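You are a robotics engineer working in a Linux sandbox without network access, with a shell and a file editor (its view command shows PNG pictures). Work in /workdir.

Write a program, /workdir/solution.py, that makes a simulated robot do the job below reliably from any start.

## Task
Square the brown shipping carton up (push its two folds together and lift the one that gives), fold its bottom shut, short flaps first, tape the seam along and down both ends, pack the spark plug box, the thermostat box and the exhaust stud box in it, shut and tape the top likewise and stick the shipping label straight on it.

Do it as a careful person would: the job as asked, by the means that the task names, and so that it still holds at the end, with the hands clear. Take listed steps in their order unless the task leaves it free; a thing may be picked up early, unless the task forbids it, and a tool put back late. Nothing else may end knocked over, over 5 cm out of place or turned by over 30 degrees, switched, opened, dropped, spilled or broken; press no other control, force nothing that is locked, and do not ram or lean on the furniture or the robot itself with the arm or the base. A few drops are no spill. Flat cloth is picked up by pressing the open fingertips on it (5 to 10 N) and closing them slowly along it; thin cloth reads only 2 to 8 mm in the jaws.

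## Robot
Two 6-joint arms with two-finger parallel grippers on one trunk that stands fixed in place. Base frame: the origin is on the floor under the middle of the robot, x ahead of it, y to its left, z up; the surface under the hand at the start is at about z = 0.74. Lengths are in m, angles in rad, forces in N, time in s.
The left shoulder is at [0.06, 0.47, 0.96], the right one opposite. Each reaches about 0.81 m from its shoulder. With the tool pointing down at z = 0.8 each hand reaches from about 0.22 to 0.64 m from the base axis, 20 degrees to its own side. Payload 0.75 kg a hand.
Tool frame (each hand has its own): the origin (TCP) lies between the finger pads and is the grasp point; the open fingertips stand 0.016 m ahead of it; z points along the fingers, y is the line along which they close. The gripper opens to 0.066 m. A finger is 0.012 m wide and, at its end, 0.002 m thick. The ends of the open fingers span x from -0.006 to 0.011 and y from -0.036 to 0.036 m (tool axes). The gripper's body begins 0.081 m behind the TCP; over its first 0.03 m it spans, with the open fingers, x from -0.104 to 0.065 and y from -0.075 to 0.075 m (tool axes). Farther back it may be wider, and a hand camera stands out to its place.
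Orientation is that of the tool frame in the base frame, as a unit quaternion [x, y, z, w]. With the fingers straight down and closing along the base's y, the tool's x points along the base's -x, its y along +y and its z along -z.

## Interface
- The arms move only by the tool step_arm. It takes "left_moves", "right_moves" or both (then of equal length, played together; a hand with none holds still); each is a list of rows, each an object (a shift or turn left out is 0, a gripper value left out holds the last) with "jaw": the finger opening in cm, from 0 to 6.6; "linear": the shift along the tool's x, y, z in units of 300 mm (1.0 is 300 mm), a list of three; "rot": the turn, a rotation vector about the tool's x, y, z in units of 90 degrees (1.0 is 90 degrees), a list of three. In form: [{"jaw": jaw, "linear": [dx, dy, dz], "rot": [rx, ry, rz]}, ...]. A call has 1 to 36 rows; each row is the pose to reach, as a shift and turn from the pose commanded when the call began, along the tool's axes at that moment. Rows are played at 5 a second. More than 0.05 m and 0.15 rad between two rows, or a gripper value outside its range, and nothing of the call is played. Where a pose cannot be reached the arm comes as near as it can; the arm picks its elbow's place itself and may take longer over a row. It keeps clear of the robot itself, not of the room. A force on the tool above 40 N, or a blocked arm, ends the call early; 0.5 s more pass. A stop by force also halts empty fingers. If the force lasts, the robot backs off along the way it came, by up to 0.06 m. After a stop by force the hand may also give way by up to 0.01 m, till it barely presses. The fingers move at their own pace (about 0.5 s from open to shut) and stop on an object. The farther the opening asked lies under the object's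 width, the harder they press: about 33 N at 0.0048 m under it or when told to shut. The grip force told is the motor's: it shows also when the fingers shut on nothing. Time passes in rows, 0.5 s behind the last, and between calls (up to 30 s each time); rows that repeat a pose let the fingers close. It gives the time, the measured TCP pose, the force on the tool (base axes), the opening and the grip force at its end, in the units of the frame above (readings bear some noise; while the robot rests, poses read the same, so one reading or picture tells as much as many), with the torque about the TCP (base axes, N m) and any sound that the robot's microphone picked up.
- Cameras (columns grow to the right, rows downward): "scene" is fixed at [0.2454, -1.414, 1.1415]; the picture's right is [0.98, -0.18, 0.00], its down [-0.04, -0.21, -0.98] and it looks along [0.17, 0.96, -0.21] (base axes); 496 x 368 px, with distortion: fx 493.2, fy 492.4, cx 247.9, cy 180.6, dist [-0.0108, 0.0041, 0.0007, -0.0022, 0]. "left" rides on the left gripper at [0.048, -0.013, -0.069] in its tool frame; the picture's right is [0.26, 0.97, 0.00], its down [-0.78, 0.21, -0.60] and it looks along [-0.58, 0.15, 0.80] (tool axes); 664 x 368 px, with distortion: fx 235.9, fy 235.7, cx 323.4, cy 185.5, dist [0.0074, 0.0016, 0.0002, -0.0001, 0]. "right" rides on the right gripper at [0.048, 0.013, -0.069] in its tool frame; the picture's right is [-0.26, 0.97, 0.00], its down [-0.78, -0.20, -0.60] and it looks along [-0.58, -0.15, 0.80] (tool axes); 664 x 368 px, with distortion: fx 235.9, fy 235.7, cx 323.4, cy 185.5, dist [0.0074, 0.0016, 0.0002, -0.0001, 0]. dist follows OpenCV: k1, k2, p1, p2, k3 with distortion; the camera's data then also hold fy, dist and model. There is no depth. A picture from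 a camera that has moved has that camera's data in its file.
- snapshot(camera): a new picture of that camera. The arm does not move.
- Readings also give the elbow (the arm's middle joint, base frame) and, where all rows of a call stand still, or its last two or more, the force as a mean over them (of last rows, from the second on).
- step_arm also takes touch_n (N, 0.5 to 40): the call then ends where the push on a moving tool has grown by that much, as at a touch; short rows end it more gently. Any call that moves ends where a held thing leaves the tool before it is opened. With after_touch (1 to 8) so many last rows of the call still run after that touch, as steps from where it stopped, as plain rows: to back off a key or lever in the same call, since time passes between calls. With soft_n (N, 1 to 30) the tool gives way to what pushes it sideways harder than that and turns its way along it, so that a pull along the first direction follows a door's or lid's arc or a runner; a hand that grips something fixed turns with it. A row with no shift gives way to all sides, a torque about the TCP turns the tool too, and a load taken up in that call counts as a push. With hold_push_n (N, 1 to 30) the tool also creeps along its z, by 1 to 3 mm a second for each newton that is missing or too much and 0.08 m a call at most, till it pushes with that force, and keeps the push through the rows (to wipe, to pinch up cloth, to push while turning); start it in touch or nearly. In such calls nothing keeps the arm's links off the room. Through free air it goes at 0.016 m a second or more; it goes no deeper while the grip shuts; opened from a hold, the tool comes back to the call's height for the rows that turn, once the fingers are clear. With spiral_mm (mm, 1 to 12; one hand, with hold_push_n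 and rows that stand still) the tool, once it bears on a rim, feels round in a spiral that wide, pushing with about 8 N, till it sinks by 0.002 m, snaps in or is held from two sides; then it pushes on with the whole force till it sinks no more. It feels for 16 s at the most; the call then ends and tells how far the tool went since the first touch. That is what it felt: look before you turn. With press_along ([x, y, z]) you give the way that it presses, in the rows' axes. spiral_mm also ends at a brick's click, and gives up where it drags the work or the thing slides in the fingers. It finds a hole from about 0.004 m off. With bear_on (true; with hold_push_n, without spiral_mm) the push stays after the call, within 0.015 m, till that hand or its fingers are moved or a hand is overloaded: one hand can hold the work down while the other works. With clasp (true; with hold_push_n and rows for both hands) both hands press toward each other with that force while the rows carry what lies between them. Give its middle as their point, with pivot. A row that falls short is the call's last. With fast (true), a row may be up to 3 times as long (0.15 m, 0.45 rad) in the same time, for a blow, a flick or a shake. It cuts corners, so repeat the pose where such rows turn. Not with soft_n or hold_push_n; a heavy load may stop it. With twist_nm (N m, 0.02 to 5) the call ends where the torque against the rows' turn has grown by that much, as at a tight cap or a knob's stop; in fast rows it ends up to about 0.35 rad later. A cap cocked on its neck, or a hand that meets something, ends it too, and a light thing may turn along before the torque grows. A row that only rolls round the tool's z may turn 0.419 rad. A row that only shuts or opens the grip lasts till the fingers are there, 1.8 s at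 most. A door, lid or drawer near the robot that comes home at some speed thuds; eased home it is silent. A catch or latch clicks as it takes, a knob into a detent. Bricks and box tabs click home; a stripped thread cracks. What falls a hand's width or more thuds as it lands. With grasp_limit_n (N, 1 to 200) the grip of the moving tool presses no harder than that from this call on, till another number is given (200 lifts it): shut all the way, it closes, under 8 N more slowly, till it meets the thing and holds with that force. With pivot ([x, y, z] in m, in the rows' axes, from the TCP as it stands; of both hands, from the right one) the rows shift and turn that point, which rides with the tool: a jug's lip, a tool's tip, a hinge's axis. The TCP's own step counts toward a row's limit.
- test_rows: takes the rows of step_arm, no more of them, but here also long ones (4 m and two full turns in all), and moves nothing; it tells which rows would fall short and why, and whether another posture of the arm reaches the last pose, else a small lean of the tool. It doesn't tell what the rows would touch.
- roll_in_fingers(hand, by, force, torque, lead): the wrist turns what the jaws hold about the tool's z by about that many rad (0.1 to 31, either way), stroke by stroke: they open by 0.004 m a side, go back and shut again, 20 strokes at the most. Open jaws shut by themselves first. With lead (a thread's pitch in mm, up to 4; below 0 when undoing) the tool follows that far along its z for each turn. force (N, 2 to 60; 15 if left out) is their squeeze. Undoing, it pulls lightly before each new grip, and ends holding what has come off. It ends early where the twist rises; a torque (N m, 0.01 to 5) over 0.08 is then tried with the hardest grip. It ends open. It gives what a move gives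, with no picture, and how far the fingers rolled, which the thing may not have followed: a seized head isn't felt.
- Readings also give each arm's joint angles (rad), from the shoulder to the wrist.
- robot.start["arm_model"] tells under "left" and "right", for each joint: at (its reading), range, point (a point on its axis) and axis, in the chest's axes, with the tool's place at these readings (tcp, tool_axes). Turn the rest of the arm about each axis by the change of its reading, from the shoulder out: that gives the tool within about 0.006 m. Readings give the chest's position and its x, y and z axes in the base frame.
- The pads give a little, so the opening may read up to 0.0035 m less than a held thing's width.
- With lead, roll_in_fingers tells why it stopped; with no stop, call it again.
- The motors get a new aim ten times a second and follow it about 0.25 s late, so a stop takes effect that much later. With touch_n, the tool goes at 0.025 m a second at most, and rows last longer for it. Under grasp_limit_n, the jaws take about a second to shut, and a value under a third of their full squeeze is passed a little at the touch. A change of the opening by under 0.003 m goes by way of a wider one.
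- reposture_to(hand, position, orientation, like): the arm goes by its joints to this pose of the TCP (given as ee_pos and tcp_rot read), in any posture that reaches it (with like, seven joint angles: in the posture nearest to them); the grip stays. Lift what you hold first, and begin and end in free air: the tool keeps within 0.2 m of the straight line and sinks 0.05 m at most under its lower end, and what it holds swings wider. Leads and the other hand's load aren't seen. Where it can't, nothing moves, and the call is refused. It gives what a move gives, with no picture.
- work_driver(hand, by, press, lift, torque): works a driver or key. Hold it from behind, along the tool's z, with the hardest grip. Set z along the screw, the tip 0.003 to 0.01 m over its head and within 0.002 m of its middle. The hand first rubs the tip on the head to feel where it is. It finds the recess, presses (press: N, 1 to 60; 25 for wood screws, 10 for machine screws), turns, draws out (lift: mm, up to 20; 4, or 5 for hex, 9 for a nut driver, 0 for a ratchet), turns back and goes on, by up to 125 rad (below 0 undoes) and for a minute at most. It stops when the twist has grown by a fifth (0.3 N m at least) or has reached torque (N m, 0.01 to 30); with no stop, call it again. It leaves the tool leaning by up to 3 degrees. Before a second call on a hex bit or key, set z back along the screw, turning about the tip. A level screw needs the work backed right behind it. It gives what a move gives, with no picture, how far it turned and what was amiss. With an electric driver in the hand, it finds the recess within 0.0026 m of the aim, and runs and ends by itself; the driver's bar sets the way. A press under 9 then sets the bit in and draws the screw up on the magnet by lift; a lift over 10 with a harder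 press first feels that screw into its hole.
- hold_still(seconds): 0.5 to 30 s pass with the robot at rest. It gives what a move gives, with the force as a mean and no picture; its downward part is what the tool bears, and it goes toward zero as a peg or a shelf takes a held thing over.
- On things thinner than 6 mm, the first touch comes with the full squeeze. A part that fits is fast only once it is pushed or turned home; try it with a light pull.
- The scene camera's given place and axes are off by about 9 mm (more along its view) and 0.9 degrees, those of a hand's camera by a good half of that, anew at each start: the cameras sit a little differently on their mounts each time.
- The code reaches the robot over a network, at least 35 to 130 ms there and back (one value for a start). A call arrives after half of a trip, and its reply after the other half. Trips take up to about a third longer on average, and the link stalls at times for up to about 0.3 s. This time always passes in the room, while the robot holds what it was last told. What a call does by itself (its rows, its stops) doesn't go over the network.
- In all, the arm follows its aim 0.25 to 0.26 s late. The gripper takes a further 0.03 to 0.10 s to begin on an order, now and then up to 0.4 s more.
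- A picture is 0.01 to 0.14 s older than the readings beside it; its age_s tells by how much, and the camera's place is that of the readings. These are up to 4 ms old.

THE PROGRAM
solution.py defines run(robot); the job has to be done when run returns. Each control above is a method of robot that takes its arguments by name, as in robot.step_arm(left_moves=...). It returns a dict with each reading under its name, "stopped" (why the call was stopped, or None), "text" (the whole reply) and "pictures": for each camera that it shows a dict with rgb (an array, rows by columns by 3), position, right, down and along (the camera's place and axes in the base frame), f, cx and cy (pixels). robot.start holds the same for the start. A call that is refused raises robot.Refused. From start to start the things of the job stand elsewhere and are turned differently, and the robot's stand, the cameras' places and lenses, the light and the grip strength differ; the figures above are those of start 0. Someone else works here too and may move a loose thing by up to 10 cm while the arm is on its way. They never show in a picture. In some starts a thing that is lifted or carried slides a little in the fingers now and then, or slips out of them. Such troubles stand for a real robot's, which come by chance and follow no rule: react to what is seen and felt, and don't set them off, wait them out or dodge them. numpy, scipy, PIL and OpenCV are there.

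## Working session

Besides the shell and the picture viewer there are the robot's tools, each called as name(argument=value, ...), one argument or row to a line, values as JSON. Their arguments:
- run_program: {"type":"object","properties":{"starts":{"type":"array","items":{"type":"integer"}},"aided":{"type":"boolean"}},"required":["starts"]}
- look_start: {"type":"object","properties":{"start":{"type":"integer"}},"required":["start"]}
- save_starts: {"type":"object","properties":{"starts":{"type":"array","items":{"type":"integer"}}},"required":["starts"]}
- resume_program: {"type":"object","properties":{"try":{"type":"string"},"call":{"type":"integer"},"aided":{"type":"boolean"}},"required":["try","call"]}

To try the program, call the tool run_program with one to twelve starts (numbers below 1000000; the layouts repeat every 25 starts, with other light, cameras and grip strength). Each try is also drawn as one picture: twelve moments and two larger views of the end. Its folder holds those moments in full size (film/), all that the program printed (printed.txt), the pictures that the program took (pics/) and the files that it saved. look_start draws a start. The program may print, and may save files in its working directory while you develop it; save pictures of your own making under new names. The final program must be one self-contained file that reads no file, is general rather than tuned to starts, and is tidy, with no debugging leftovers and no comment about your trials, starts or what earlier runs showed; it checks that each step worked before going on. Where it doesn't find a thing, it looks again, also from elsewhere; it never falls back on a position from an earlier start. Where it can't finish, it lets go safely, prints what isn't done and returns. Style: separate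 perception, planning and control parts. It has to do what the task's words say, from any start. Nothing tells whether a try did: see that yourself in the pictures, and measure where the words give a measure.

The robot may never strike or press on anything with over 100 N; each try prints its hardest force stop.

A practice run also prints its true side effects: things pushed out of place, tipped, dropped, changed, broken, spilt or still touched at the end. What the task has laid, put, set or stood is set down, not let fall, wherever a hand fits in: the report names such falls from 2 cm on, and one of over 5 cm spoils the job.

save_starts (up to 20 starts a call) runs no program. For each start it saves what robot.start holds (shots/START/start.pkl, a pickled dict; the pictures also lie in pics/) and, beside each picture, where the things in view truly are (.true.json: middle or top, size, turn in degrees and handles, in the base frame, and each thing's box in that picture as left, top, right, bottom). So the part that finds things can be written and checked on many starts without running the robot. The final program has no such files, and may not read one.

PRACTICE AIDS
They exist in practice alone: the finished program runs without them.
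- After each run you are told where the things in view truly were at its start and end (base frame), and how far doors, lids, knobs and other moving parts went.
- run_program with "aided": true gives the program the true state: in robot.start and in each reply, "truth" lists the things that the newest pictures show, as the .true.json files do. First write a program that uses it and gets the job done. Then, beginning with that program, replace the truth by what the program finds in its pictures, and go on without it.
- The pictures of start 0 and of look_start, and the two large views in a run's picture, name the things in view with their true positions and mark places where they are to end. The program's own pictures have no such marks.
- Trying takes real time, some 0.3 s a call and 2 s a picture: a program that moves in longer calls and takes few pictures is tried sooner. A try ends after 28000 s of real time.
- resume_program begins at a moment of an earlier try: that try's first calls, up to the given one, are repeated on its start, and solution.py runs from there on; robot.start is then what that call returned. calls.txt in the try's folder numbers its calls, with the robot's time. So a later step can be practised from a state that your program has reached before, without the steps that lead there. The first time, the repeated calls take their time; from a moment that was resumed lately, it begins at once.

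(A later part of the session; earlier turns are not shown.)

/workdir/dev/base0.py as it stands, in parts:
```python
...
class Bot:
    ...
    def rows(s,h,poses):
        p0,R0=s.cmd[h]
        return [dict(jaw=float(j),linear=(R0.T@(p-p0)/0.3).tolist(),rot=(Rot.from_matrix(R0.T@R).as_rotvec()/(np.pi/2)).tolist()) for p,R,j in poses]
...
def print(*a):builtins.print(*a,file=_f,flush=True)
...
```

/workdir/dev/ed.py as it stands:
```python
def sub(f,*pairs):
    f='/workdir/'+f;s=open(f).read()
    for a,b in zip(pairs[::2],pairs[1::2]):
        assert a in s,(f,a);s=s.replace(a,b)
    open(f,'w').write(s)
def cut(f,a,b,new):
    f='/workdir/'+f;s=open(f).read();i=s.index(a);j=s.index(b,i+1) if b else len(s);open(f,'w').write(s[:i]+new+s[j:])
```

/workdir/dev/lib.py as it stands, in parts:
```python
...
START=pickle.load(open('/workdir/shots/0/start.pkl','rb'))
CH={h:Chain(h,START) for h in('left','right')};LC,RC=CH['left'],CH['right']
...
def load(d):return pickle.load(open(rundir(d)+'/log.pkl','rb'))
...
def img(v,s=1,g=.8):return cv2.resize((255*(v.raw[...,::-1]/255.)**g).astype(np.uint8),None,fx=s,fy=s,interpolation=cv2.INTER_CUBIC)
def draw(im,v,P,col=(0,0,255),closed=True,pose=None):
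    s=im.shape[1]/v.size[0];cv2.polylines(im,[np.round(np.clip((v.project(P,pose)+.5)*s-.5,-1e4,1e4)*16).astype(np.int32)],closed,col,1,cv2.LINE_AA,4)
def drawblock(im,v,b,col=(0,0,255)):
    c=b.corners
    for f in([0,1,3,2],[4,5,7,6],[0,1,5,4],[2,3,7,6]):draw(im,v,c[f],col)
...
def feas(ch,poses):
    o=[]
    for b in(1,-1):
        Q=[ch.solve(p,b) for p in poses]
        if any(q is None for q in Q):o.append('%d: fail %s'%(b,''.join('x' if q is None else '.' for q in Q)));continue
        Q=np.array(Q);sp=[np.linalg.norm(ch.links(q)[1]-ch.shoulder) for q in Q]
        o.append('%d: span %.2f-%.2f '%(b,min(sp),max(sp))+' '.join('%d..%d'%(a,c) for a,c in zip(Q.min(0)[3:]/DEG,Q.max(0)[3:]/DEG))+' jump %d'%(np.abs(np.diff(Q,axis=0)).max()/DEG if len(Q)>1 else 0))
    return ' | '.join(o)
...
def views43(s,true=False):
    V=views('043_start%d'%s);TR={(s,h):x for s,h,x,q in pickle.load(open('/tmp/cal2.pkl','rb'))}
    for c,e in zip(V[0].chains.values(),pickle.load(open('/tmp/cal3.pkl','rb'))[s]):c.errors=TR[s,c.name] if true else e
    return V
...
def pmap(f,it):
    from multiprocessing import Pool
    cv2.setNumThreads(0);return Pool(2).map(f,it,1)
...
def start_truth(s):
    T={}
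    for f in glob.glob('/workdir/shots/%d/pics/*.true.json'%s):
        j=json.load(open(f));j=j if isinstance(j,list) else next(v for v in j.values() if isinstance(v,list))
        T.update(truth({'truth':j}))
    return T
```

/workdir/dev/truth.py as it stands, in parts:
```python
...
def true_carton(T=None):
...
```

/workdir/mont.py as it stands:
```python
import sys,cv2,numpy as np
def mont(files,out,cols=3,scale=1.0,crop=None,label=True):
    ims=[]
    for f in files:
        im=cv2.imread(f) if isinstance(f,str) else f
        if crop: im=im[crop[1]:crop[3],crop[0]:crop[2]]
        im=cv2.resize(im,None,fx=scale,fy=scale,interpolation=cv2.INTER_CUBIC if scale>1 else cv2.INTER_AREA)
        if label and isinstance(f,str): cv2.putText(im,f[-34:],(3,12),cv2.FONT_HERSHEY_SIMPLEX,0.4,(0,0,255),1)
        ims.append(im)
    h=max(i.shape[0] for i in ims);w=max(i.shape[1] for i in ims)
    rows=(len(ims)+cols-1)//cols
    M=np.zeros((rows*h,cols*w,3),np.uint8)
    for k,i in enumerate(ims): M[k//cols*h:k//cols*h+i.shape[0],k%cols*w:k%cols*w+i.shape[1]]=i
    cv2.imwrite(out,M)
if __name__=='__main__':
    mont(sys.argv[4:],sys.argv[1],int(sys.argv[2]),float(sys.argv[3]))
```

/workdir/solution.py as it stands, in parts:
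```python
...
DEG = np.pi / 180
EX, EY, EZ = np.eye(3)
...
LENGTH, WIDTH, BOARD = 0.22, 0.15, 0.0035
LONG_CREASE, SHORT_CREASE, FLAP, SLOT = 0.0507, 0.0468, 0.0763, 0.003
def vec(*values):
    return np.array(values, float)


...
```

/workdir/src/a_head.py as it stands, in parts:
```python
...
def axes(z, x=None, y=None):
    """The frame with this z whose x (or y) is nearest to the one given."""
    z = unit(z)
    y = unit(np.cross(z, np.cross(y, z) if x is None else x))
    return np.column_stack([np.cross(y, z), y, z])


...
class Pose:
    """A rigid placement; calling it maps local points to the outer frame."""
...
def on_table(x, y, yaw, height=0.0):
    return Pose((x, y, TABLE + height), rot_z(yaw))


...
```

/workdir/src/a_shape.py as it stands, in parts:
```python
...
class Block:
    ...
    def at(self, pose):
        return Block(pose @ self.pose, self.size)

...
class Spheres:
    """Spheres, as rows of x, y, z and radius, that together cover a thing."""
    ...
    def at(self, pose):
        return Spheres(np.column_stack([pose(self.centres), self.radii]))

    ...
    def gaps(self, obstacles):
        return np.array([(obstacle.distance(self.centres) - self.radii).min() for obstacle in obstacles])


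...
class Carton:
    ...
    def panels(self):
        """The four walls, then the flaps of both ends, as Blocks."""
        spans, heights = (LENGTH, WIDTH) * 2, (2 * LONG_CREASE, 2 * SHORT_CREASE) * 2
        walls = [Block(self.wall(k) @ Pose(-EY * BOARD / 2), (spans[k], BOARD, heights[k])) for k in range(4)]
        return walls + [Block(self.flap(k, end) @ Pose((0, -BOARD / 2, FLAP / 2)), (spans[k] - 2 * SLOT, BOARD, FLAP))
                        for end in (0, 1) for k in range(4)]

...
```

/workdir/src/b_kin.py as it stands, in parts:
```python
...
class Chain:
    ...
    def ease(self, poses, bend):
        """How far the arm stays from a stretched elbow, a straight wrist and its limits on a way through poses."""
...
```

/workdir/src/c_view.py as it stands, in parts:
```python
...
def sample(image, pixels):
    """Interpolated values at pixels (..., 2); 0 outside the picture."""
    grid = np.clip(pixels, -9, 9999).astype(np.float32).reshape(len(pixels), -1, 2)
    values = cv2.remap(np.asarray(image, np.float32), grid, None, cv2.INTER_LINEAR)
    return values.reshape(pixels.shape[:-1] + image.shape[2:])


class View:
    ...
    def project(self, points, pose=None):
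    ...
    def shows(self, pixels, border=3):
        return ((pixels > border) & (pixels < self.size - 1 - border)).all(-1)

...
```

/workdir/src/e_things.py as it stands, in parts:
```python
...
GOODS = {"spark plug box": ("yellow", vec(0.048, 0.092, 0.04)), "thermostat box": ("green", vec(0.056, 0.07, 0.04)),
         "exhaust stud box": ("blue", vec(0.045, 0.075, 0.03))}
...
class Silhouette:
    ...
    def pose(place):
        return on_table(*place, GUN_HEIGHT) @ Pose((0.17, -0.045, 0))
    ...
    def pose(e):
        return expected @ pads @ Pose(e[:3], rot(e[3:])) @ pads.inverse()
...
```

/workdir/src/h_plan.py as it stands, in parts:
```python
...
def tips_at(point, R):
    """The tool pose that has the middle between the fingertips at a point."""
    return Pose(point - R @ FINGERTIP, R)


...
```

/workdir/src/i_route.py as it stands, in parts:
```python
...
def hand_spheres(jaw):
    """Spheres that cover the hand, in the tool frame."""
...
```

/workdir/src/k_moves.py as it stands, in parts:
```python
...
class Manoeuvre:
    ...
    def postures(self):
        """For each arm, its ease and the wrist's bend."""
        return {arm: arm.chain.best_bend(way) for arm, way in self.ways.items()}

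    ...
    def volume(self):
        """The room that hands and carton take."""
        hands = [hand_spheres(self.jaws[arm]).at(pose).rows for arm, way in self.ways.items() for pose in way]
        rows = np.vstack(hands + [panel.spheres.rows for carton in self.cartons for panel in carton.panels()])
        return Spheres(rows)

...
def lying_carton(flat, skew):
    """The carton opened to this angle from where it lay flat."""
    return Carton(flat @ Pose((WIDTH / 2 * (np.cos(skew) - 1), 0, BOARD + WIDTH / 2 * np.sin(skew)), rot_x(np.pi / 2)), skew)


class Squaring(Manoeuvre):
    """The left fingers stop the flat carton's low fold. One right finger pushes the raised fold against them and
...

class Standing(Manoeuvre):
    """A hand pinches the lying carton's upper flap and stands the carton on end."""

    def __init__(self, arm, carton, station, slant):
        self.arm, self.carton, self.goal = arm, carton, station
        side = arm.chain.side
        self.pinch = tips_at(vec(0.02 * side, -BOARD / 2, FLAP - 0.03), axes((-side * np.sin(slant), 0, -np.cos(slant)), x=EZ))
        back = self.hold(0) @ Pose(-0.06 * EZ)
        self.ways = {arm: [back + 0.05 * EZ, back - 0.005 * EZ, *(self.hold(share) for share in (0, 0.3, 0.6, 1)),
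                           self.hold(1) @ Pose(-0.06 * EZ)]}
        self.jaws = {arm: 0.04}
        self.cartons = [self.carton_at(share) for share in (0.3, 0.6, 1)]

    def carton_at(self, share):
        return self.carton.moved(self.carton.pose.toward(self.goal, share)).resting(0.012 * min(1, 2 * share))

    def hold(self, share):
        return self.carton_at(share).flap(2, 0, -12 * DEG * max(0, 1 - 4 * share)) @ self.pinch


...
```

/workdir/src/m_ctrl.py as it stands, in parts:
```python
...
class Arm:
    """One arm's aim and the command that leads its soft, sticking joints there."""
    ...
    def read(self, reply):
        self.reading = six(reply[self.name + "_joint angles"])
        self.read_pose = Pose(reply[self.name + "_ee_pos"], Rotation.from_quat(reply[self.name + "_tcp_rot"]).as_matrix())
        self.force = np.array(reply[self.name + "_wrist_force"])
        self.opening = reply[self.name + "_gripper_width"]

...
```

```bash
cd /workdir; export OMP_NUM_THREADS=1; cat > /tmp/a.py <<'E'
exec(open('/workdir/dev/lib.py').read())
for s in range(25):
    T=start_truth(s);o='%2d '%s
    try:
        K=true_carton(T);o+='flat %.2f %.2f %4d '%(*K.pose.p[:2],K.pose.yaw/DEG)
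    except Exception as e:o+='flat ?  '
    for n in list(GOODS)+['red tape gun','label feeder']:
        t=T.get(n);o+='| %s '%n[:2]+('%.2f %.2f %4d'%(*t['centre'][:2],t['yaw']) if t else '     -        ')
    print(o,[k for k in T if 'flap' not in k and 'wall' not in k and k not in GOODS and k not in('carton','red tape gun','label feeder','shipping label')])
for s in range(12):
    W=pickle.load(open('/workdir/worlds/%d.pkl'%s,'rb'));c=W.table.corners
    print(s,'table x0 %.2f y %.2f %.2f'%(c[:,0].min(),c[:,1].min(),c[:,1].max()),'gun',W.gun.p.round(2)[:2],round(W.gun.yaw/DEG),'feeder',W.feeder.p.round(2)[:2],round(W.feeder.yaw/DEG),'leaf',W.leaflet and W.leaflet.pose((-.03,0,-.15))[:2].round(2))
E
python3 /tmp/a.py; ls /tmp/cal2.pkl /tmp/cal3.pkl
```

```text
 0 flat 0.45 -0.28  -76 | sp 0.34 0.03   40| th 0.35 0.18 -137| ex 0.53 0.16   66| re      -        | la 0.61 0.01  -63 ['inside']
 1 flat 0.44 -0.18 -109 | sp 0.41 0.09  157| th 0.31 0.18   69| ex 0.44 0.20  131| re      -        | la 0.57 0.13  -90 ['inside']
 2 flat 0.40 -0.15 -101 | sp 0.55 0.28  171| th 0.35 0.17  173| ex 0.49 0.12  145| re      -        | la 0.66 0.10  -66 ['inside']
 3 flat 0.46 -0.25  -99 | sp 0.47 0.07  150| th 0.37 0.21  140| ex 0.58 0.05  -68| re      -        | la      -         ['inside']
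 4 flat 0.48 -0.25  -86 | sp 0.45 0.23  -10| th 0.55 -0.02  -78| ex 0.44 0.06 -145| re      -        | la 0.57 0.13  -90 ['inside']
 5 flat 0.40 -0.20  -69 | sp 0.46 0.07  153| th 0.30 0.12   37| ex 0.44 0.21  -33| re      -        | la      -         ['inside']
 6 flat 0.39 -0.31 -128 | sp 0.41 -0.04  -76| th 0.45 0.09  -90| ex 0.38 0.20   91| re 0.40 -0.64   10| la 0.58 -0.04  -70 ['inside']
 7 flat 0.39 -0.21  -86 | sp 0.35 0.10  -70| th 0.42 0.20  133| ex 0.59 -0.05  -95| re      -        | la 0.56 0.14  -89 ['inside']
 8 flat 0.35 -0.13  -90 | sp 0.33 0.17   22| th 0.45 0.13 -173| ex 0.45 0.30   -9| re      -        | la      -         ['inside']
 9 flat 0.43 -0.18 -104 | sp 0.41 0.10   18| th 0.40 0.28  118| ex 0.50 0.11   32| re      -        | la      -         ['inside']
10 flat 0.29 -0.24  -86 | sp 0.44 0.00   32| th 0.35 0.22   39| ex 0.31 0.01  -75| re 0.40 -0.59   10| la 0.62 0.00  -92 ['inside']
11 flat 0.40 -0.20  -62 | sp 0.31 0.11   92| th 0.37 0.27   39| ex 0.40 0.06   11| re      -        | la      -         ['inside']
12 flat 0.38 -0.22  -61 | sp 0.56 0.02   13| th 0.47 0.19  -84| ex 0.41 0.06  167| re      -        | la 0.58 0.16  -89 ['inside']
13 flat 0.45 -0.18  -57 | sp 0.43 0.26 -136| th 0.34 0.10   37| ex 0.49 0.10   47| re      -        | la      -         ['inside']
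14 flat 0.40 -0.17  -71 | sp 0.41 0.13 -172| th 0.34 0.24  -13| ex 0.56 0.06   36| re      -        | la      -         ['inside']
15 flat 0.37 -0.22 -109 | sp 0.39 0.22   22| th 0.29 0.26  175| ex 0.37 0.05 -131| re      -        | la 0.53 0.06  -90 ['inside']
16 flat 0.39 -0.21  -94 | sp 0.40 0.22   12| th 0.30 0.08  145| ex 0.45 0.01   71| re      -        | la 0.57 0.13  -90 ['inside']
17 flat 0.51 -0.12  -85 | sp 0.31 0.12  139| th 0.35 0.35 -165| ex 0.47 0.13  -38| re      -        | la 0.62 0.22  -93 ['inside']
18 flat 0.40 -0.17  -81 | sp 0.31 0.13 -174| th 0.46 0.28 -110| ex 0.45 0.12   39| re      -        | la      -         ['inside']
19 flat 0.36 -0.21 -104 | sp 0.56 -0.03   11| th 0.33 0.22  -18| ex 0.30 0.05 -148| re      -        | la      -         ['inside']
20 flat 0.39 -0.20  -90 | sp 0.38 0.03  -97| th 0.31 0.23   28| ex 0.39 0.16 -167| re      -        | la 0.57 0.13  -90 ['inside', 'leaflet']
21 flat 0.43 -0.31  -68 | sp 0.33 -0.01  -57| th 0.40 0.11   29| ex 0.36 0.21   84| re      -        | la 0.55 0.05 -115 ['inside']
22 flat 0.51 -0.27  -99 | sp 0.33 -0.00  -92| th 0.43 0.04    0| ex 0.33 -0.17   59| re      -        | la 0.64 0.11 -110 ['inside']
23 flat 0.37 -0.18  -81 | sp 0.36 0.24  179| th 0.32 0.38  -68| ex 0.47 0.14  150| re      -        | la 0.50 0.33  -68 ['inside']
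24 flat 0.47 -0.24  -88 | sp 0.37 0.08   50| th 0.49 0.18  134| ex 0.50 0.05  110| re 0.50 -0.54   10| la      -         ['inside']
0 table x0 0.24 y -0.88 0.38 gun [ 0.6  -0.61] 10 feeder [0.61 0.01] 27 leaf [ 0.67 -0.38]
1 table x0 0.20 y -0.83 0.43 gun [ 0.55 -0.56] 10 feeder [0.57 0.13] 0 leaf [0.8  0.26]
2 table x0 0.24 y -0.84 0.42 gun [ 0.6  -0.56] 10 feeder [0.66 0.1 ] 24 leaf [ 0.67 -0.22]
3 table x0 0.29 y -0.83 0.43 gun [ 0.65 -0.56] 10 feeder [0.71 0.13] 0 leaf [ 0.8  -0.67]
4 table x0 0.20 y -0.83 0.42 gun [ 0.55 -0.56] 10 feeder [0.57 0.13] 0 leaf [ 0.66 -0.25]
5 table x0 0.20 y -0.83 0.43 gun [ 0.55 -0.56] 10 feeder [0.64 0.08] 13 leaf [0.8 0.2]
6 table x0 0.20 y -0.96 0.32 gun [ 0.55 -0.66] 10 feeder [ 0.58 -0.04] 20 leaf [ 0.67 -0.43]
7 table x0 0.19 y -0.83 0.43 gun [ 0.55 -0.56] 10 feeder [0.56 0.14] 1 leaf [ 0.6  -0.31]
8 table x0 0.19 y -0.78 0.48 gun [ 0.55 -0.51] 10 feeder [0.58 0.23] 30 leaf [0.8 0.2]
9 table x0 0.24 y -0.78 0.48 gun [ 0.6  -0.51] 10 feeder [0.7  0.12] 0 leaf [ 0.7  -0.25]
10 table x0 0.20 y -0.88 0.38 gun [ 0.55 -0.61] 10 feeder [0.62 0.  ] -2 leaf [0.8 0.1]
11 table x0 0.20 y -0.83 0.43 gun [ 0.55 -0.56] 10 feeder [0.56 0.09] 26 leaf [0.8  0.26]
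/tmp/cal2.pkl
/tmp/cal3.pkl
```

look_start(
  start=10,
)

```text
time_s: 0.0
left_ee_pos: [0.3392, 0.102, 0.9965]
left_tcp_rot: [0.001, 1.0, 0.005, -0.004]
left_wrist_force: [0.7, 0.3, 0.0]
left_torque: [0.02, 0.0, 0.01]
left_gripper_width: 0.066
left_grasp_force: 0.0
left_joint angles: [0.922, 0.375, 0.0, 1.265, 0.0, 1.513, 0.92]
left_elbow: [0.1599, 0.338, 1.217]
right_ee_pos: [0.3511, -0.2697, 1.0316]
right_tcp_rot: [-0.001, 1.0, -0.004, -0.004]
right_wrist_force: [-0.7, -0.1, -0.5]
right_torque: [0.03, -0.02, -0.01]
right_gripper_width: 0.066
right_grasp_force: 0.0
right_joint angles: [0.602, -0.009, 0.0, 1.676, 0.0, 1.485, 0.6]
right_elbow: [0.107, -0.4379, 1.2601]
chest position: [0.0001, 0.0, 0.96]
chest axes: [[1.0, 0.0, 0.0], [0.0, 1.0, 0.0], [0.0, 0.0, 1.0]]
pictures: runs/044_start10/pics/000_scene.png, runs/044_start10/pics/000_right.png, runs/044_start10/pics/000_left.png
```

View /workdir/runs/044_start10/pics/000_scene.png

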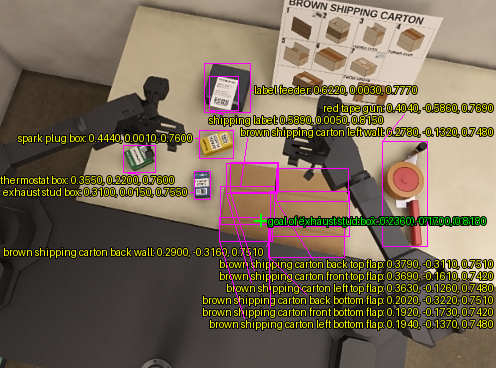

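look_start(
  start=22,
)

```text
time_s: 0.0
left_ee_pos: [0.3454, 0.0789, 1.015]
left_tcp_rot: [0.001, 1.0, 0.006, -0.004]
left_wrist_force: [0.8, -1.3, -0.4]
left_torque: [0.0, 0.04, -0.01]
left_gripper_width: 0.0661
left_grasp_force: 0.1
left_joint angles: [0.941, 0.463, 0.0, 1.065, 0.0, 1.628, 0.939]
left_elbow: [0.1699, 0.3189, 1.202]
right_ee_pos: [0.431, -0.2545, 1.0032]
right_tcp_rot: [-0.002, 1.0, -0.002, -0.005]
right_wrist_force: [-0.4, 0.5, -0.6]
right_torque: [-0.04, 0.02, -0.02]
right_gripper_width: 0.0661
right_grasp_force: 0.1
right_joint angles: [0.525, 0.253, 0.0, 1.426, 0.003, 1.475, 0.522]
right_elbow: [0.1748, -0.403, 1.235]
chest position: [0.0001, 0.0, 0.9599]
chest axes: [[1.0, 0.0, 0.0], [0.0, 1.0, 0.0], [0.0, 0.0, 1.0]]
pictures: runs/045_start22/pics/000_scene.png, runs/045_start22/pics/000_right.png, runs/045_start22/pics/000_left.png
```

View /workdir/runs/045_start22/pics/000_scene.png

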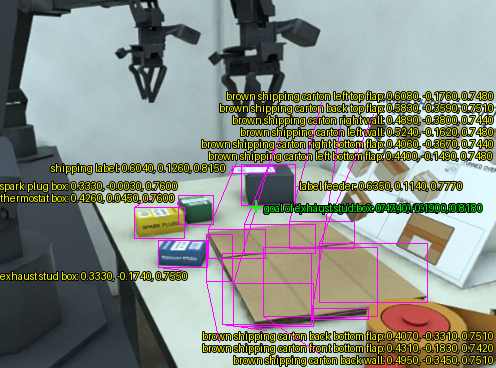

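```bash
cd /workdir; export OMP_NUM_THREADS=1; cat > /tmp/a.py <<'E'
exec(open('/workdir/dev/lib.py').read())
arms=L,R=[Arm(n,START) for n in CH]
print((L.chain.low/DEG).round(),(L.chain.high/DEG).round())
A=on_table(.36,.02,-75*DEG)
C=on_table(.38,-.19,-88*DEG);K=lying_carton(C@Pose(.025*EX),SPRUNG_BACK)
for a in arms:
  for sl in(20,35,50,65):
    for up in(1,-1):
        T=Standing(a,K,A,sl*DEG);side=a.chain.side
        T.pinch=tips_at(vec(0.02 * side, -BOARD / 2, FLAP - 0.03), axes((-side * np.sin(sl*DEG), 0, -np.cos(sl*DEG)), x=up*EZ))
        P=[T.hold(0)@Pose(-.06*EZ)]+[T.hold(s) for s in np.linspace(0,1,9)]+[T.hold(1)@Pose(-.06*EZ)]
        print(a.name[0],sl,up,feas(a.chain,P),'ease',[round(max(-99,a.chain.ease(P,b)/DEG)) for b in(1,-1)],'gap',round(min(hand_spheres(.04).at(p).gaps(ROBOT_STAND).min() for p in P)*1e3))
E
python3 /tmp/a.py
```

```text
[-168.  -97.    9. -168.  -98. -168.] [168.  63. 171. 168. 119. 168.]
l 20 1 1: fail ....xxx.... | -1: fail ........xxx ease [-99, -99] gap 11
l 20 -1 1: fail .x......... | -1: fail .x..xxx.xxx ease [-99, -99] gap 10
l 35 1 1: fail .....xx.... | -1: fail .......xx.. ease [-99, -99] gap 10
l 35 -1 1: span 0.49-0.53 -103..23 35..58 -42..45 jump 23 | -1: fail .....xxxx.. ease [10, -99] gap 10
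l 50 1 1: span 0.43-0.49 -131..51 10..50 -144..163 jump 307 | -1: span 0.43-0.49 -158..158 -50..-10 -70..68 jump 317 ease [-99, -99] gap 10
l 50 -1 1: span 0.44-0.49 -130..49 11..50 -68..67 jump 55 | -1: span 0.44-0.49 -160..158 -50..-11 -147..164 jump 319 ease [4, -99] gap 10
l 65 1 1: fail ....xx..... | -1: fail ......x.... ease [-99, -99] gap 10
l 65 -1 1: fail ....xxx.... | -1: span 0.39-0.47 -92..16 -49..-13 -90..71 jump 45 ease [-99, 5] gap 10
r 20 1 1: fail .........xx | -1: fail ......xxxxx ease [-99, -99] gap -2
r 20 -1 1: fail .........xx | -1: fail ......xxxxx ease [-99, -99] gap 12
r 35 1 1: fail x.......... | -1: fail x....x..... ease [-99, -99] gap -19
r 35 -1 1: fail x.......... | -1: fail x....x..... ease [-99, -99] gap -14
r 50 1 1: fail xx......... | -1: fail x.......... ease [-99, -99] gap -50
r 50 -1 1: fail xxx........ | -1: fail x.......... ease [-99, -99] gap -54
r 65 1 1: span 0.13-0.52 68..135 45..88 -86..79 jump 28 | -1: span 0.13-0.52 -111..-44 -88..-45 -166..166 jump 332 ease [4, -99] gap 11
r 65 -1 1: span 0.12-0.53 68..136 44..88 -165..166 jump 332 | -1: span 0.12-0.53 -111..-43 -88..-44 -86..80 jump 29 ease [-99, 3] gap -2
```

```bash
cd /workdir; export OMP_NUM_THREADS=1; cat > /tmp/e.py <<'E'
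exec(open('/workdir/dev/ed.py').read())
cut('src/k_moves.py','class Standing','    def carton_at','''class Standing(Manoeuvre):
    """A hand pinches the lying carton's upper flap, at a slant to its edge, and stands the carton on end."""

    def __init__(self, arm, carton, station, slant, camera_up):
        self.arm, self.carton, self.goal = arm, carton, station
        side = arm.chain.side
        R = axes((-side * np.sin(slant), 0, -np.cos(slant)), x=side * (-1 if camera_up else 1) * EX)
        self.pinch = tips_at(vec(0.02 * side, -BOARD / 2, FLAP - 0.03), R)
        back = self.hold(0) @ Pose(-0.06 * EZ)
        self.ways = {arm: [back + 0.05 * EZ, back - 0.005 * EZ, *(self.hold(share) for share in np.linspace(0, 1, 6)),
                           self.hold(1) @ Pose(-0.06 * EZ)]}
        self.jaws = {arm: 0.04}
        self.cartons = [self.carton_at(share) for share in (0.3, 0.6, 1)]

''')
E
python3 /tmp/e.py; cat > /tmp/a.py <<'E'
exec(open('/workdir/dev/lib.py').read())
arms=L,R=[Arm(n,START) for n in CH]
A=on_table(.36,.02,-75*DEG)
K=lying_carton(on_table(.38,-.19,-88*DEG),SPRUNG_BACK)
for a in arms:
  for up in(0,1):
    o=[]
    for sl in(10,20,30,40,50,60):
        T=Standing(a,K,A,sl*DEG,up);pan=T.carton_at(1).panels();H=hand_spheres(.04).at(T.hold(1));H2=Spheres(H.rows[hand_spheres(.04).centres[:,2]<-.05])
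        o.append('%d/%d'%(H.gaps(pan[:6]+pan[7:]).min()*1e3,H2.gaps([pan[6]])[0]*1e3))
    print(a.name,up,o)
f=lambda e:'  x' if e<-9 else '%3d'%(e/DEG)
def row(p):
    yaw,x=p;o=''
    for y in(-.12,-.16,-.2,-.24,-.28):
        C=on_table(x,y,yaw*DEG);S=Squaring(arms,C);o+=' |'+f(S.postures[L][0])+f(S.postures[R][0])+'/%-3d'%(S.volume.gaps(ROBOT_STAND).min()*1e3)+':'
        for a in arms:
            Ts=[Standing(a,lying_carton(C@Pose(.025*EX),SPRUNG_BACK),A,sl*DEG,up) for sl in(20,30,40,50) for up in(0,1)]
            o+=f(max([T.postures[a][0] for T in Ts if T.postures[a][0]>-1 and T.volume.gaps(ROBOT_STAND).min()>.005]+[-99]))
    return '%d %.2f'%p+o
print(*pmap(row,list(product((-65,-75,-85,-95,-105),(.34,.38,.42,.46)))),sep='\n')
E
time python3 /tmp/a.py
```

```text
left 0 ['48/38', '32/26', '15/12', '-1/1', '-11/1', '-9/3']
left 1 ['49/41', '49/36', '41/31', '29/25', '13/12', '-3/5']
right 0 ['45/38', '30/26', '14/12', '0/1', '-5/1', '-6/3']
right 1 ['49/41', '38/36', '25/31', '12/25', '0/12', '-9/5']
-65 0.34 |  x 18/-37:  x  5 |  x 29/-37:  x  5 |  x 33/-37:  x  6 |  x 33/-37:  x  7 |  x 33/-37:  x  7
-65 0.38 |  x 10/-4 :  3  7 |  x 22/-4 :  x  7 |  x 28/-4 :  x  7 |  x 28/-4 :  x  7 |  x 28/-4 :  x  7
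-65 0.42 |  x  0/27 :  2  7 |  x 14/27 :  x  7 |  x 22/27 :  x  7 |  x 23/27 :  x  7 |  x 23/27 :  x  7
-65 0.46 |  1-13/64 :  8  7 |  x  3/64 :  x  7 |  x 15/64 :  x  7 |  x 17/64 :  x  7 |  x 17/64 :  x  7
-75 0.34 |  x 13/-12:  8  x |  x 25/-12:  x  x |  0 33/-12:  x  x |  x 35/-12:  x  x |  x 37/-12:  x  x
-75 0.38 |  6  4/23 : 13  5 |  4 17/23 :  6  2 |  3 28/23 :  x  2 |  x 33/23 :  x  5 |  x 33/23 :  x  7
-75 0.42 |  8 -7/63 : 13  7 |  7  8/63 :  9  7 |  8 19/63 :  2  7 |  8 28/63 :  x  7 |  1 28/63 :  x  7
-75 0.46 | 12-27/100: 12  7 | 11 -4/100:  8  7 | 13  9/100: -1  7 |  7 19/100:  x  7 |  x 22/100:  x  7
-85 0.34 | 12  8/24 : 17-20 | 11 21/24 : 10-20 | 11 27/24 : -2  x | 12 29/24 :  x  x |  9 31/24 :  x  x
-85 0.38 | 15 -1/64 : 18-20 | 15 12/64 : 15-20 | 15 24/64 :  8  x | 12 32/64 :  x  x |  3 35/64 :  x  x
-85 0.42 | 19-16/103: 17  6 | 17  2/103: 14-20 | 13 14/103:  7  x |  7 24/103:  3  x |  x 32/103:  x  x
-85 0.46 | 16  x/142: 16  6 | 13-12/142: 12  7 |  8  2/142:  5  7 | -4 14/142: -1  7 |  x 23/142:  x  7
-95 0.34 | 21  4/27 : 17-20 | 18 17/27 : 17-20 | 15 20/27 : 12-20 | 11 22/27 :  2  x |  0 25/27 :  x  x
-95 0.38 | 18 -7/67 : 17-20 | 15  8/67 : 17-20 | 12 20/67 : 14-20 |  5 26/67 :  8  x |  x 28/67 :  3  x
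-95 0.42 | 14-26/107: 17  2 | 11 -3/107: 17-20 |  6  9/107: 13-20 |  x 20/107:  7  x |  x 28/107:  0  x
-95 0.46 |  9  x/147: 17  4 |  5-23/147: 15  6 |  x -3/147: 12-20 |  x  8/147:  5  x |  x 18/147:  x  x
-105 0.34 | 15  1/0  : 17-20 | 12 11/0  : 17-20 |  9 13/0  : 17-20 |  0 16/0  : 12-20 |  x 19/0  :  8-20
-105 0.38 | 11-11/40 : 17 -3 |  8  4/40 : 17 -3 |  1 16/40 : 17 -3 |  x 19/40 : 11 -3 |  x 22/40 :  7-20
-105 0.42 |  6  x/80 : 15 -3 |  0 -9/80 : 17 -3 |  x  5/80 : 16 -3 |  x 16/80 : 10 -3 |  x 24/80 :  5-20
-105 0.46 |  x  x/120: 13 -3 |  x  x/120: 15 -3 |  x-10/120: 15 -1 |  x  3/120:  8 -3 |  x 13/120:  0-20
real	0m6.197s
user	0m11.519s
sys	0m0.082s
```

```bash
cd /workdir; export OMP_NUM_THREADS=1; cat > /tmp/a.py <<'E'
exec(open('/workdir/dev/lib.py').read())
def job(s):
    V=views43(s,True);xs=np.arange(.10,.26,.002);zs=np.arange(.74,.92,.004);ys=np.arange(-.36,.36,.02)
    X,Z,Y=np.meshgrid(xs,zs,ys,indexing='ij');P=np.stack([X,Y,Z],-1);S=0
    for v in V:
        a=v.project(P+.002*EX);b=v.project(P-.002*EX);g=v.log[...,1]
        d=np.clip(sample(g,a.reshape(len(xs),-1,2))-sample(g,b.reshape(len(xs),-1,2)),-.2,.6).reshape(X.shape)*v.shows(a)*v.shows(b);S=S+d.sum(2)
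    i,j=np.unravel_index(S.argmax(),S.shape);return s,xs[i].round(3),zs[j].round(3),S.max().round()
print(*pmap(job,range(12)),sep='\n')
E
python3 /tmp/a.py | sed 's/np.float[0-9]*//g'; grep -h -E "clasped|\] -0.00[147] |\] 0.002 |moved|\] (1|2.5|4|5|6) " runs/03[0-9]*/out.txt runs/04[0-2]*/out.txt | cut -c1-170 | tail -24; grep -l "arc 20" runs/*/out.txt | tail -1 | xargs cat | head -32 | cut -c1-170
```

```text
(0, (0.24), (0.74), (116.0))
(1, (0.192), (0.74), (96.0))
(2, (0.24), (0.74), (140.0))
(3, (0.174), (0.768), (43.0))
(4, (0.192), (0.74), (71.0))
(5, (0.19), (0.74), (91.0))
(6, (0.19), (0.74), (47.0))
(7, (0.19), (0.74), (117.0))
(8, (0.19), (0.74), (116.0))
(9, (0.24), (0.74), (151.0))
(10, (0.19), (0.74), (47.0))
(11, (0.19), (0.74), (110.0))
[260 416s] 0.002 [0.388 -0.098 0.866] rv [-0 -0 -61] skew 87 [90, 90, 90, 90] l [-0 -0 -1] [-8 14 6] r [1 -1 0] [22 3 -9]
[261 417s] -0.001 [0.389 -0.1 0.866] rv [0 0 -61] skew 87 [90, 90, 90, 90] l [-1 1 -2] [-12 18 7] r [3 -5 0] [25 -1 -9]
[262 418s] -0.004 [0.389 -0.101 0.866] rv [0 0 -61] skew 87 [90, 90, 90, 90] l [-2 2 -1] [-14 22 9] r [5 -9 0] [22 -5 -7]
[263 418s] -0.007 [0.391 -0.102 0.866] rv [-0 0 -61] skew 87 [90, 90, 90, 90] l [-2 3 -1] [-15 28 10] r [9 -14 1] [27 -8 -7]
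[266 422s] 1 [0.374 -0.06 0.934] rv [-1 1 -91] skew 87 [90, 90, 90, 90] l [5 9 -6] [-14 20 3] r [5 -9 -4] [16 -11 -8]
[268 428s] 2.5 [0.378 -0.059 0.934] rv [-71 71 -69] skew 87 [90, 90, 90, 90] l [9 9 -3] [12 11 -12] r [8 -8 -3] [11 -16 -11]
[270 433s] 4 [0.372 -0.06 0.933] rv [-2 1 -90] skew 93 [1, 0, 0, 0] l [7 10 -5] [-15 20 0] r [4 -9 -2] [-13 -15 2]
[272 435s] 5 [0.359 0.011 0.822] rv [-2 2 -90] skew 93 [1, 0, 0, 0] l [4 10 -4] [4 10 5] r [4 -9 -4] [-13 -20 4]
[274 438s] 6 [0.361 0.011 0.792] rv [-0 -0 -90] skew 93 [1, 0, 0, 0] l [5 10 2] [-16 25 16] r [6 -7 4] [-14 -26 16]
[370 580s] clasped [0.361 0.012 0.793] rv [0 0 -89] skew 93 [-55, 93, -51, 83] l [0 4 0] [-13 15 10] r [1 -5 -1] [-12 -15 8]
[372 582s] moved [0.364 0.009 0.793] rv [0 0 -76] skew 93 [-55, 93, -51, 83] l [4 4 -3] [9 3 -11] r [3 -7 -4] [-14 -13 8]
[393 615s] clasped [0.363 0.01 0.792] rv [-0 0 -74] skew 90 [38, 86, 40, 86] l [-1 4 -1] [-10 17 12] r [3 -5 -0] [-16 -16 9]
[395 619s] moved [0.35 -0.162 0.793] rv [-0 -0 -67] skew 90 [38, 86, 40, 86] l [-1 4 -4] [-8 17 11] r [1 -8 -2] [8 -4 -12]
[396 618s] clasped [0.363 0.01 0.792] rv [0 0 -74] skew 90 [38, 86, 40, 86] l [-0 4 -0] [-15 18 12] r [2 -5 -1] [-13 -16 9]
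[398 622s] moved [0.361 -0.17 0.793] rv [-0 -0 -59] skew 90 [38, 86, 40, 86] l [-1 4 -2] [-9 20 8] r [2 -7 -4] [-14 -5 3]
[37 68s] table [-195.9   -0.3    5.8] [198.5  -0.6   0.7] [146.  -0.  21.] [-16.  -6.  13.] [ 0. -8. 14.] wall 2.0 [-76.  -1.   2.] -72.0
[42 73s] ready [-189.1    0.8    5.7] [192.1   1.5  10.4] [140.   1.  30.] [-11.  -4.   4.] [ 0. -3. -6.] wall 2.0 [-76.  -1.   2.] -72.0
[43 74s] touch [-189.3    0.8    5.1] [184.    2.5  10.1] [132.   3.  30.] [-11.  -3.   4.] [ 4. 15. -7.] wall 2.0 [-77.  -2.   2.] -71.0
[44 75s] 10 [-188.6    1.1    5.7] [183.7   2.   10.3] [131.   3.  30.] [-11.  -3.   6.] [ 9. 16. -9.] wall 2.0 [-78.  -3.   3.] -71.0
[45 76s] 15 [-188.6    1.1    5.7] [182.9   2.2  14.5] [130.   3.  34.] [-10.  -2.   6.] [12. 17. -7.] wall 2.0 [-78.  -3.   3.] -71.0
[46 77s] 20 [-189.     0.9    5.6] [182.5   1.7  16.7] [130.   2.  36.] [-10.  -2.   7.] [12. 10. -8.] wall 2.0 [-79.  -2.   4.] -71.0
[47 78s] 25 [-189.1    0.8    5.5] [181.2   2.7  19.1] [129.   3.  38.] [-11.  -2.   9.] [16. 10. -9.] wall 5.3 [-79.  -2.   2.] -71.0
[48 80s] arc 20 [-188.5    1.6    7. ] [176.    2.6  54.7] [124.   2.  77.] [-3.  2. 11.] [ 8.  1. -9.] wall 17.0 [-79.  -2.   5.] -71.0
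[49 85s] arc 45 [-187.6    2.1    8.4] [145.8   2.3 106.6] [ 97.   3. 135.] [-3.  1.  6.] [ 5. -0. -7.] wall 43.8 [-76.  -2.   4.] -71.0
[50 88s] arc 75 [-187.8    3.1    8.1] [ 81.    4.1 147.9] [ 35.   4. 180.] [-3.  1.  8.] [ 4. -1. -2.] wall 74.3 [-76.  -0.   5.] -71.0
[51 90s] arc 94 [-187.2    3.5    8.9] [ 26.9   4.  155. ] [-19.   4. 187.] [2. 1. 3.] [  4. -14.   8.] wall 95.8 [-75.  -1.   5.] -71.0
[51 90s] cpu 0.2
[51 90s] CHECKPOINT sq5
[52 94s] land [ 27.1   4.7 156.3] [-29.   5. 161.] [3. 5. 9.] [  6. -13.   6.] wall 95.9 [-74.   0.   5.] -71.0
[53 96s] press [ 24.    5.9 160.6] [-32.   6. 159.] [-1.  5. 18.] [  4. -12.  14.] wall 97.0 [-74.   0.   5.] -71.0
[55 99s] left off [ 23.7   5.8 158.7] [-32.   6. 157.] [-2.  5. 16.] [ 3. -7. 14.] wall 95.8 [-72.   1.   2.] -71.0
[56 100s] 110.0 [-20.1   4.9 155.5] [-75.   5. 147.] [-4.  5. 13.] [  6. -15.   7.] wall 113.0 [-72.   1.   2.] -71.0
[57 102s] 130.0 [-34.    5.8 127. ] [-89.   6. 118.] [-3.  6.  8.] [-4.  4.  8.] wall 133.1 [-42.   2.   2.] -72.0
[58 104s] !! stopped in row 6 (right hand) the force on the tool passed its limit at 51 N (the readings are from after the stop); the commanded pose is now the measured o
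[58 104s] Traceback (most recent call last):
  File "solution.py", line 970, in run
    (getattr(JOB, name) if hasattr(JOB, name) else lambda: globals()[name](JOB))()
  File "solution.py", line 970, in <lambda>
    (getattr(JOB, name) if hasattr(JOB, name) else lambda: globals()[name](JOB))()
  File "solution.py", line 1059, in over5
    for a,b in zip(A,A[1:]):c.move({R:lambda s:top(a+s*(b-a),np.interp(b,[110,179],[.015,.006]),np.interp(a+s*(b-a),A,S))},SLOW);rep(b)
  File "solution.py", line 857, in move
    self.play(**options)
  File "solution.py", line 853, in play
    raise Blocked(trouble)
<run_path>.Blocked: stopped in row 6 (right hand): the force on the tool passed its limit at 51 N (the readings are from after the stop); the commanded pose is now the me
```

```bash
cd /workdir; export OMP_NUM_THREADS=1; cat > /tmp/a.py <<'E'
exec(open('/workdir/dev/lib.py').read())
ims=[]
for s,ks in((10,(3,12)),(3,(2,3))):
    V=views43(s,True)
    for k in ks:
        v=V[k];im=img(v,1,.45)
        for x,z,c in((.17,.83,(0,0,255)),(.17,.76,(0,255,0))):draw(im,v,np.array([(x,y,z) for y in np.arange(-.7,.7,.02)]),c,False)
        drawblock(im,v,ROBOT_STAND[1],(255,0,0));drawblock(im,v,ROBOT_STAND[2],(255,0,0))
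        ims.append(im)
cv2.imwrite('/workdir/v/a.png',np.vstack([np.hstack(ims[:2]),np.hstack(ims[2:])]))
E
python3 /tmp/a.py
```

```text
(no output)
```

View /workdir/v/a.png

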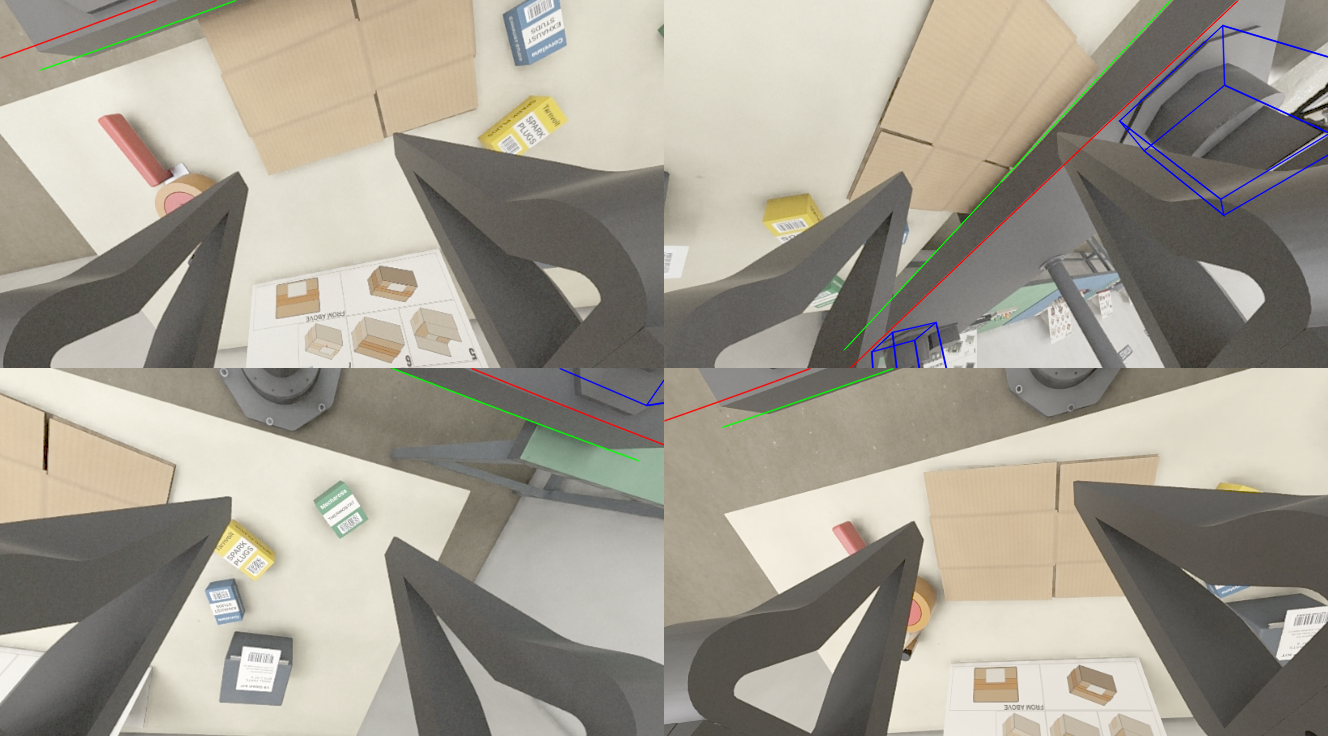

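```bash
cd /workdir; grep -h "!!" runs/0[2-4]*/out.txt | sed 's/^\[[^]]*\] //' | cut -c1-230 | sed 's/[0-9]\+/N/g' | sort | uniq -c | sort -rn | head -14; grep -h -A1 "pinched" runs/*/out.txt | tail -2 | cut -c1-200; f=$(grep -l "(-0.106, -0.048" runs/*/out.txt | tail -1); echo $f; grep -E "true" $f | cut -c1-130 | tail -28
```

```text
     27 !! heard rip
      6 !! heard rip, rip
      4 !! stopped in row N (right hand) the force on the tool passed its limit at N N (the readings are from after the stop); the commanded pose is now the measured one
      4 !! heard snap
      3 !! stopped in row N (left hand) the force on the tool passed its limit at N N (the readings are from after the stop); the commanded pose is now the measured one
      1 !! stopped in row N (right hand) the force on the tool changed by as much as was asked; the commanded pose now lies on the row's line, as far along as the tool got
      1 !! stopped in row N (left hand) the held thing left the tool; the commanded pose is now the measured one
      1 !! right hand out of reach, approached as far as the arm can row N (row N: the arm can't take that pose from this posture; short by N.N m and N.N rad)
      1 !! heard thud
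      1 !! heard snap, rip, rip, rip
      1 !! heard snap, rip
      1 !! heard rip, snap, rip
      1 !! heard rip, rip, rip
[69 126s] pinched [0.397 -0.147 0.815] rv [76 -55 -56] skew 70 [[0, 0, -9, 0], [1, 0, 0, 0]] l [0 1 -6] [3 -0 -3] r [-0 1 0] [6 2 -6]
[69 126s] 0.0027
runs/042_start14/out.txt
[420 654s] near K [1 -0 -0] true [157 10 -54] lean [16 3] Fr [-4 2 -10]
[432 669s] held K [0 -0 -0] true [156 15 -48] lean [16 4] Fr [-1 7 -7]
[435 673s] ready K [0 -0 -0] true [132 0 -65] lean [16 0] Fr [-2 2 -7]
[436 675s] (0.1, -0.056, 13) K [-2 1 -0] true [123 -4 -57] lean [16 0] Fr [7 3 -11]
[437 681s] (0.1, -0.003, 13) K [-2 1 -0] true [119 -2 1] lean [17 1] Fr [6 2 -10]
[438 682s] (0.105, 0.012, 15) K [-2 1 -0] true [108 -2 11] lean [15 1] Fr [2 3 -14]
[439 683s] (0.1, 0.018, 15) K [-2 1 -0] true [106 -3 17] lean [16 1] Fr [1 3 -14]
[440 685s] (0.09, 0.014, 15) K [-2 1 -0] true [95 -7 10] lean [16 -0] Fr [2 1 3]
[441 687s] (0.085, -0.005, 15) K [-2 1 -0] true [91 -0 8] lean [16 1] Fr [-1 1 15]
[442 691s] (0.01, -0.006, 15) K [-2 1 -0] true [22 0 8] lean [17 0] Fr [9 -10 7]
[451 703s] side K [-3 1 -0] true [20 0 8] lean [17 -0] Fr [5 -5 5]
[453 706s] (-0.04, -0.006, 28) K [-3 1 -0] true [-26 2 9] lean [31 -0] Fr [11 -8 4]
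[454 708s] (-0.09, -0.006, 50) K [-3 1 -0] true [-77 -4 9] lean [55 -1] Fr [16 -9 2]
[457 712s] (-0.115, -0.006, 57) K [-3 1 -0] true [-103 -5 8] lean [62 -2] Fr [19 -10 2]
[458 714s] (-0.126, 0, 60) K [-3 1 -0] true [-127 -7 -8] lean [59 -2] Fr [23 -11 -3]
[459 716s] (-0.116, -0.006, 63) K [-3 1 -0] true [-126 -7 -19] lean [60 -1] Fr [-8 3 1]
[460 718s] (-0.106, -0.012, 65) K [-2 1 -0] true [-126 -10 -34] lean [58 -1] Fr [-10 1 1]
[461 719s] (-0.106, -0.024, 66) K [-2 1 -0] true [-127 -10 -45] lean [59 -2] Fr [11 -9 0]
[462 720s] (-0.106, -0.036, 66) K [-2 1 -0] true [-127 -10 -58] lean [59 -2] Fr [-9 1 2]
[464 722s] (-0.106, -0.048, 66) K [-2 1 -1] true [-125 -10 -69] lean [59 -2] Fr [-7 1 1]
[467 726s] (-0.106, -0.05, 58) K [-2 1 -1] true [-127 -4 -54] lean [51 -1] Fr [-22 10 -11]
[468 728s] (-0.106, -0.052, 50) K [-2 1 -1] true [-128 -6 -56] lean [43 -1] Fr [-23 13 -10]
[469 731s] (-0.106, -0.055, 42) K [-2 1 -1] true [-131 -4 -56] lean [35 -1] Fr [-20 9 -8]
[470 734s] (-0.16, -0.06, 42) K [-2 1 -1] true [-175 -5 -74] lean [36 -2] Fr [20 -10 -2]
```

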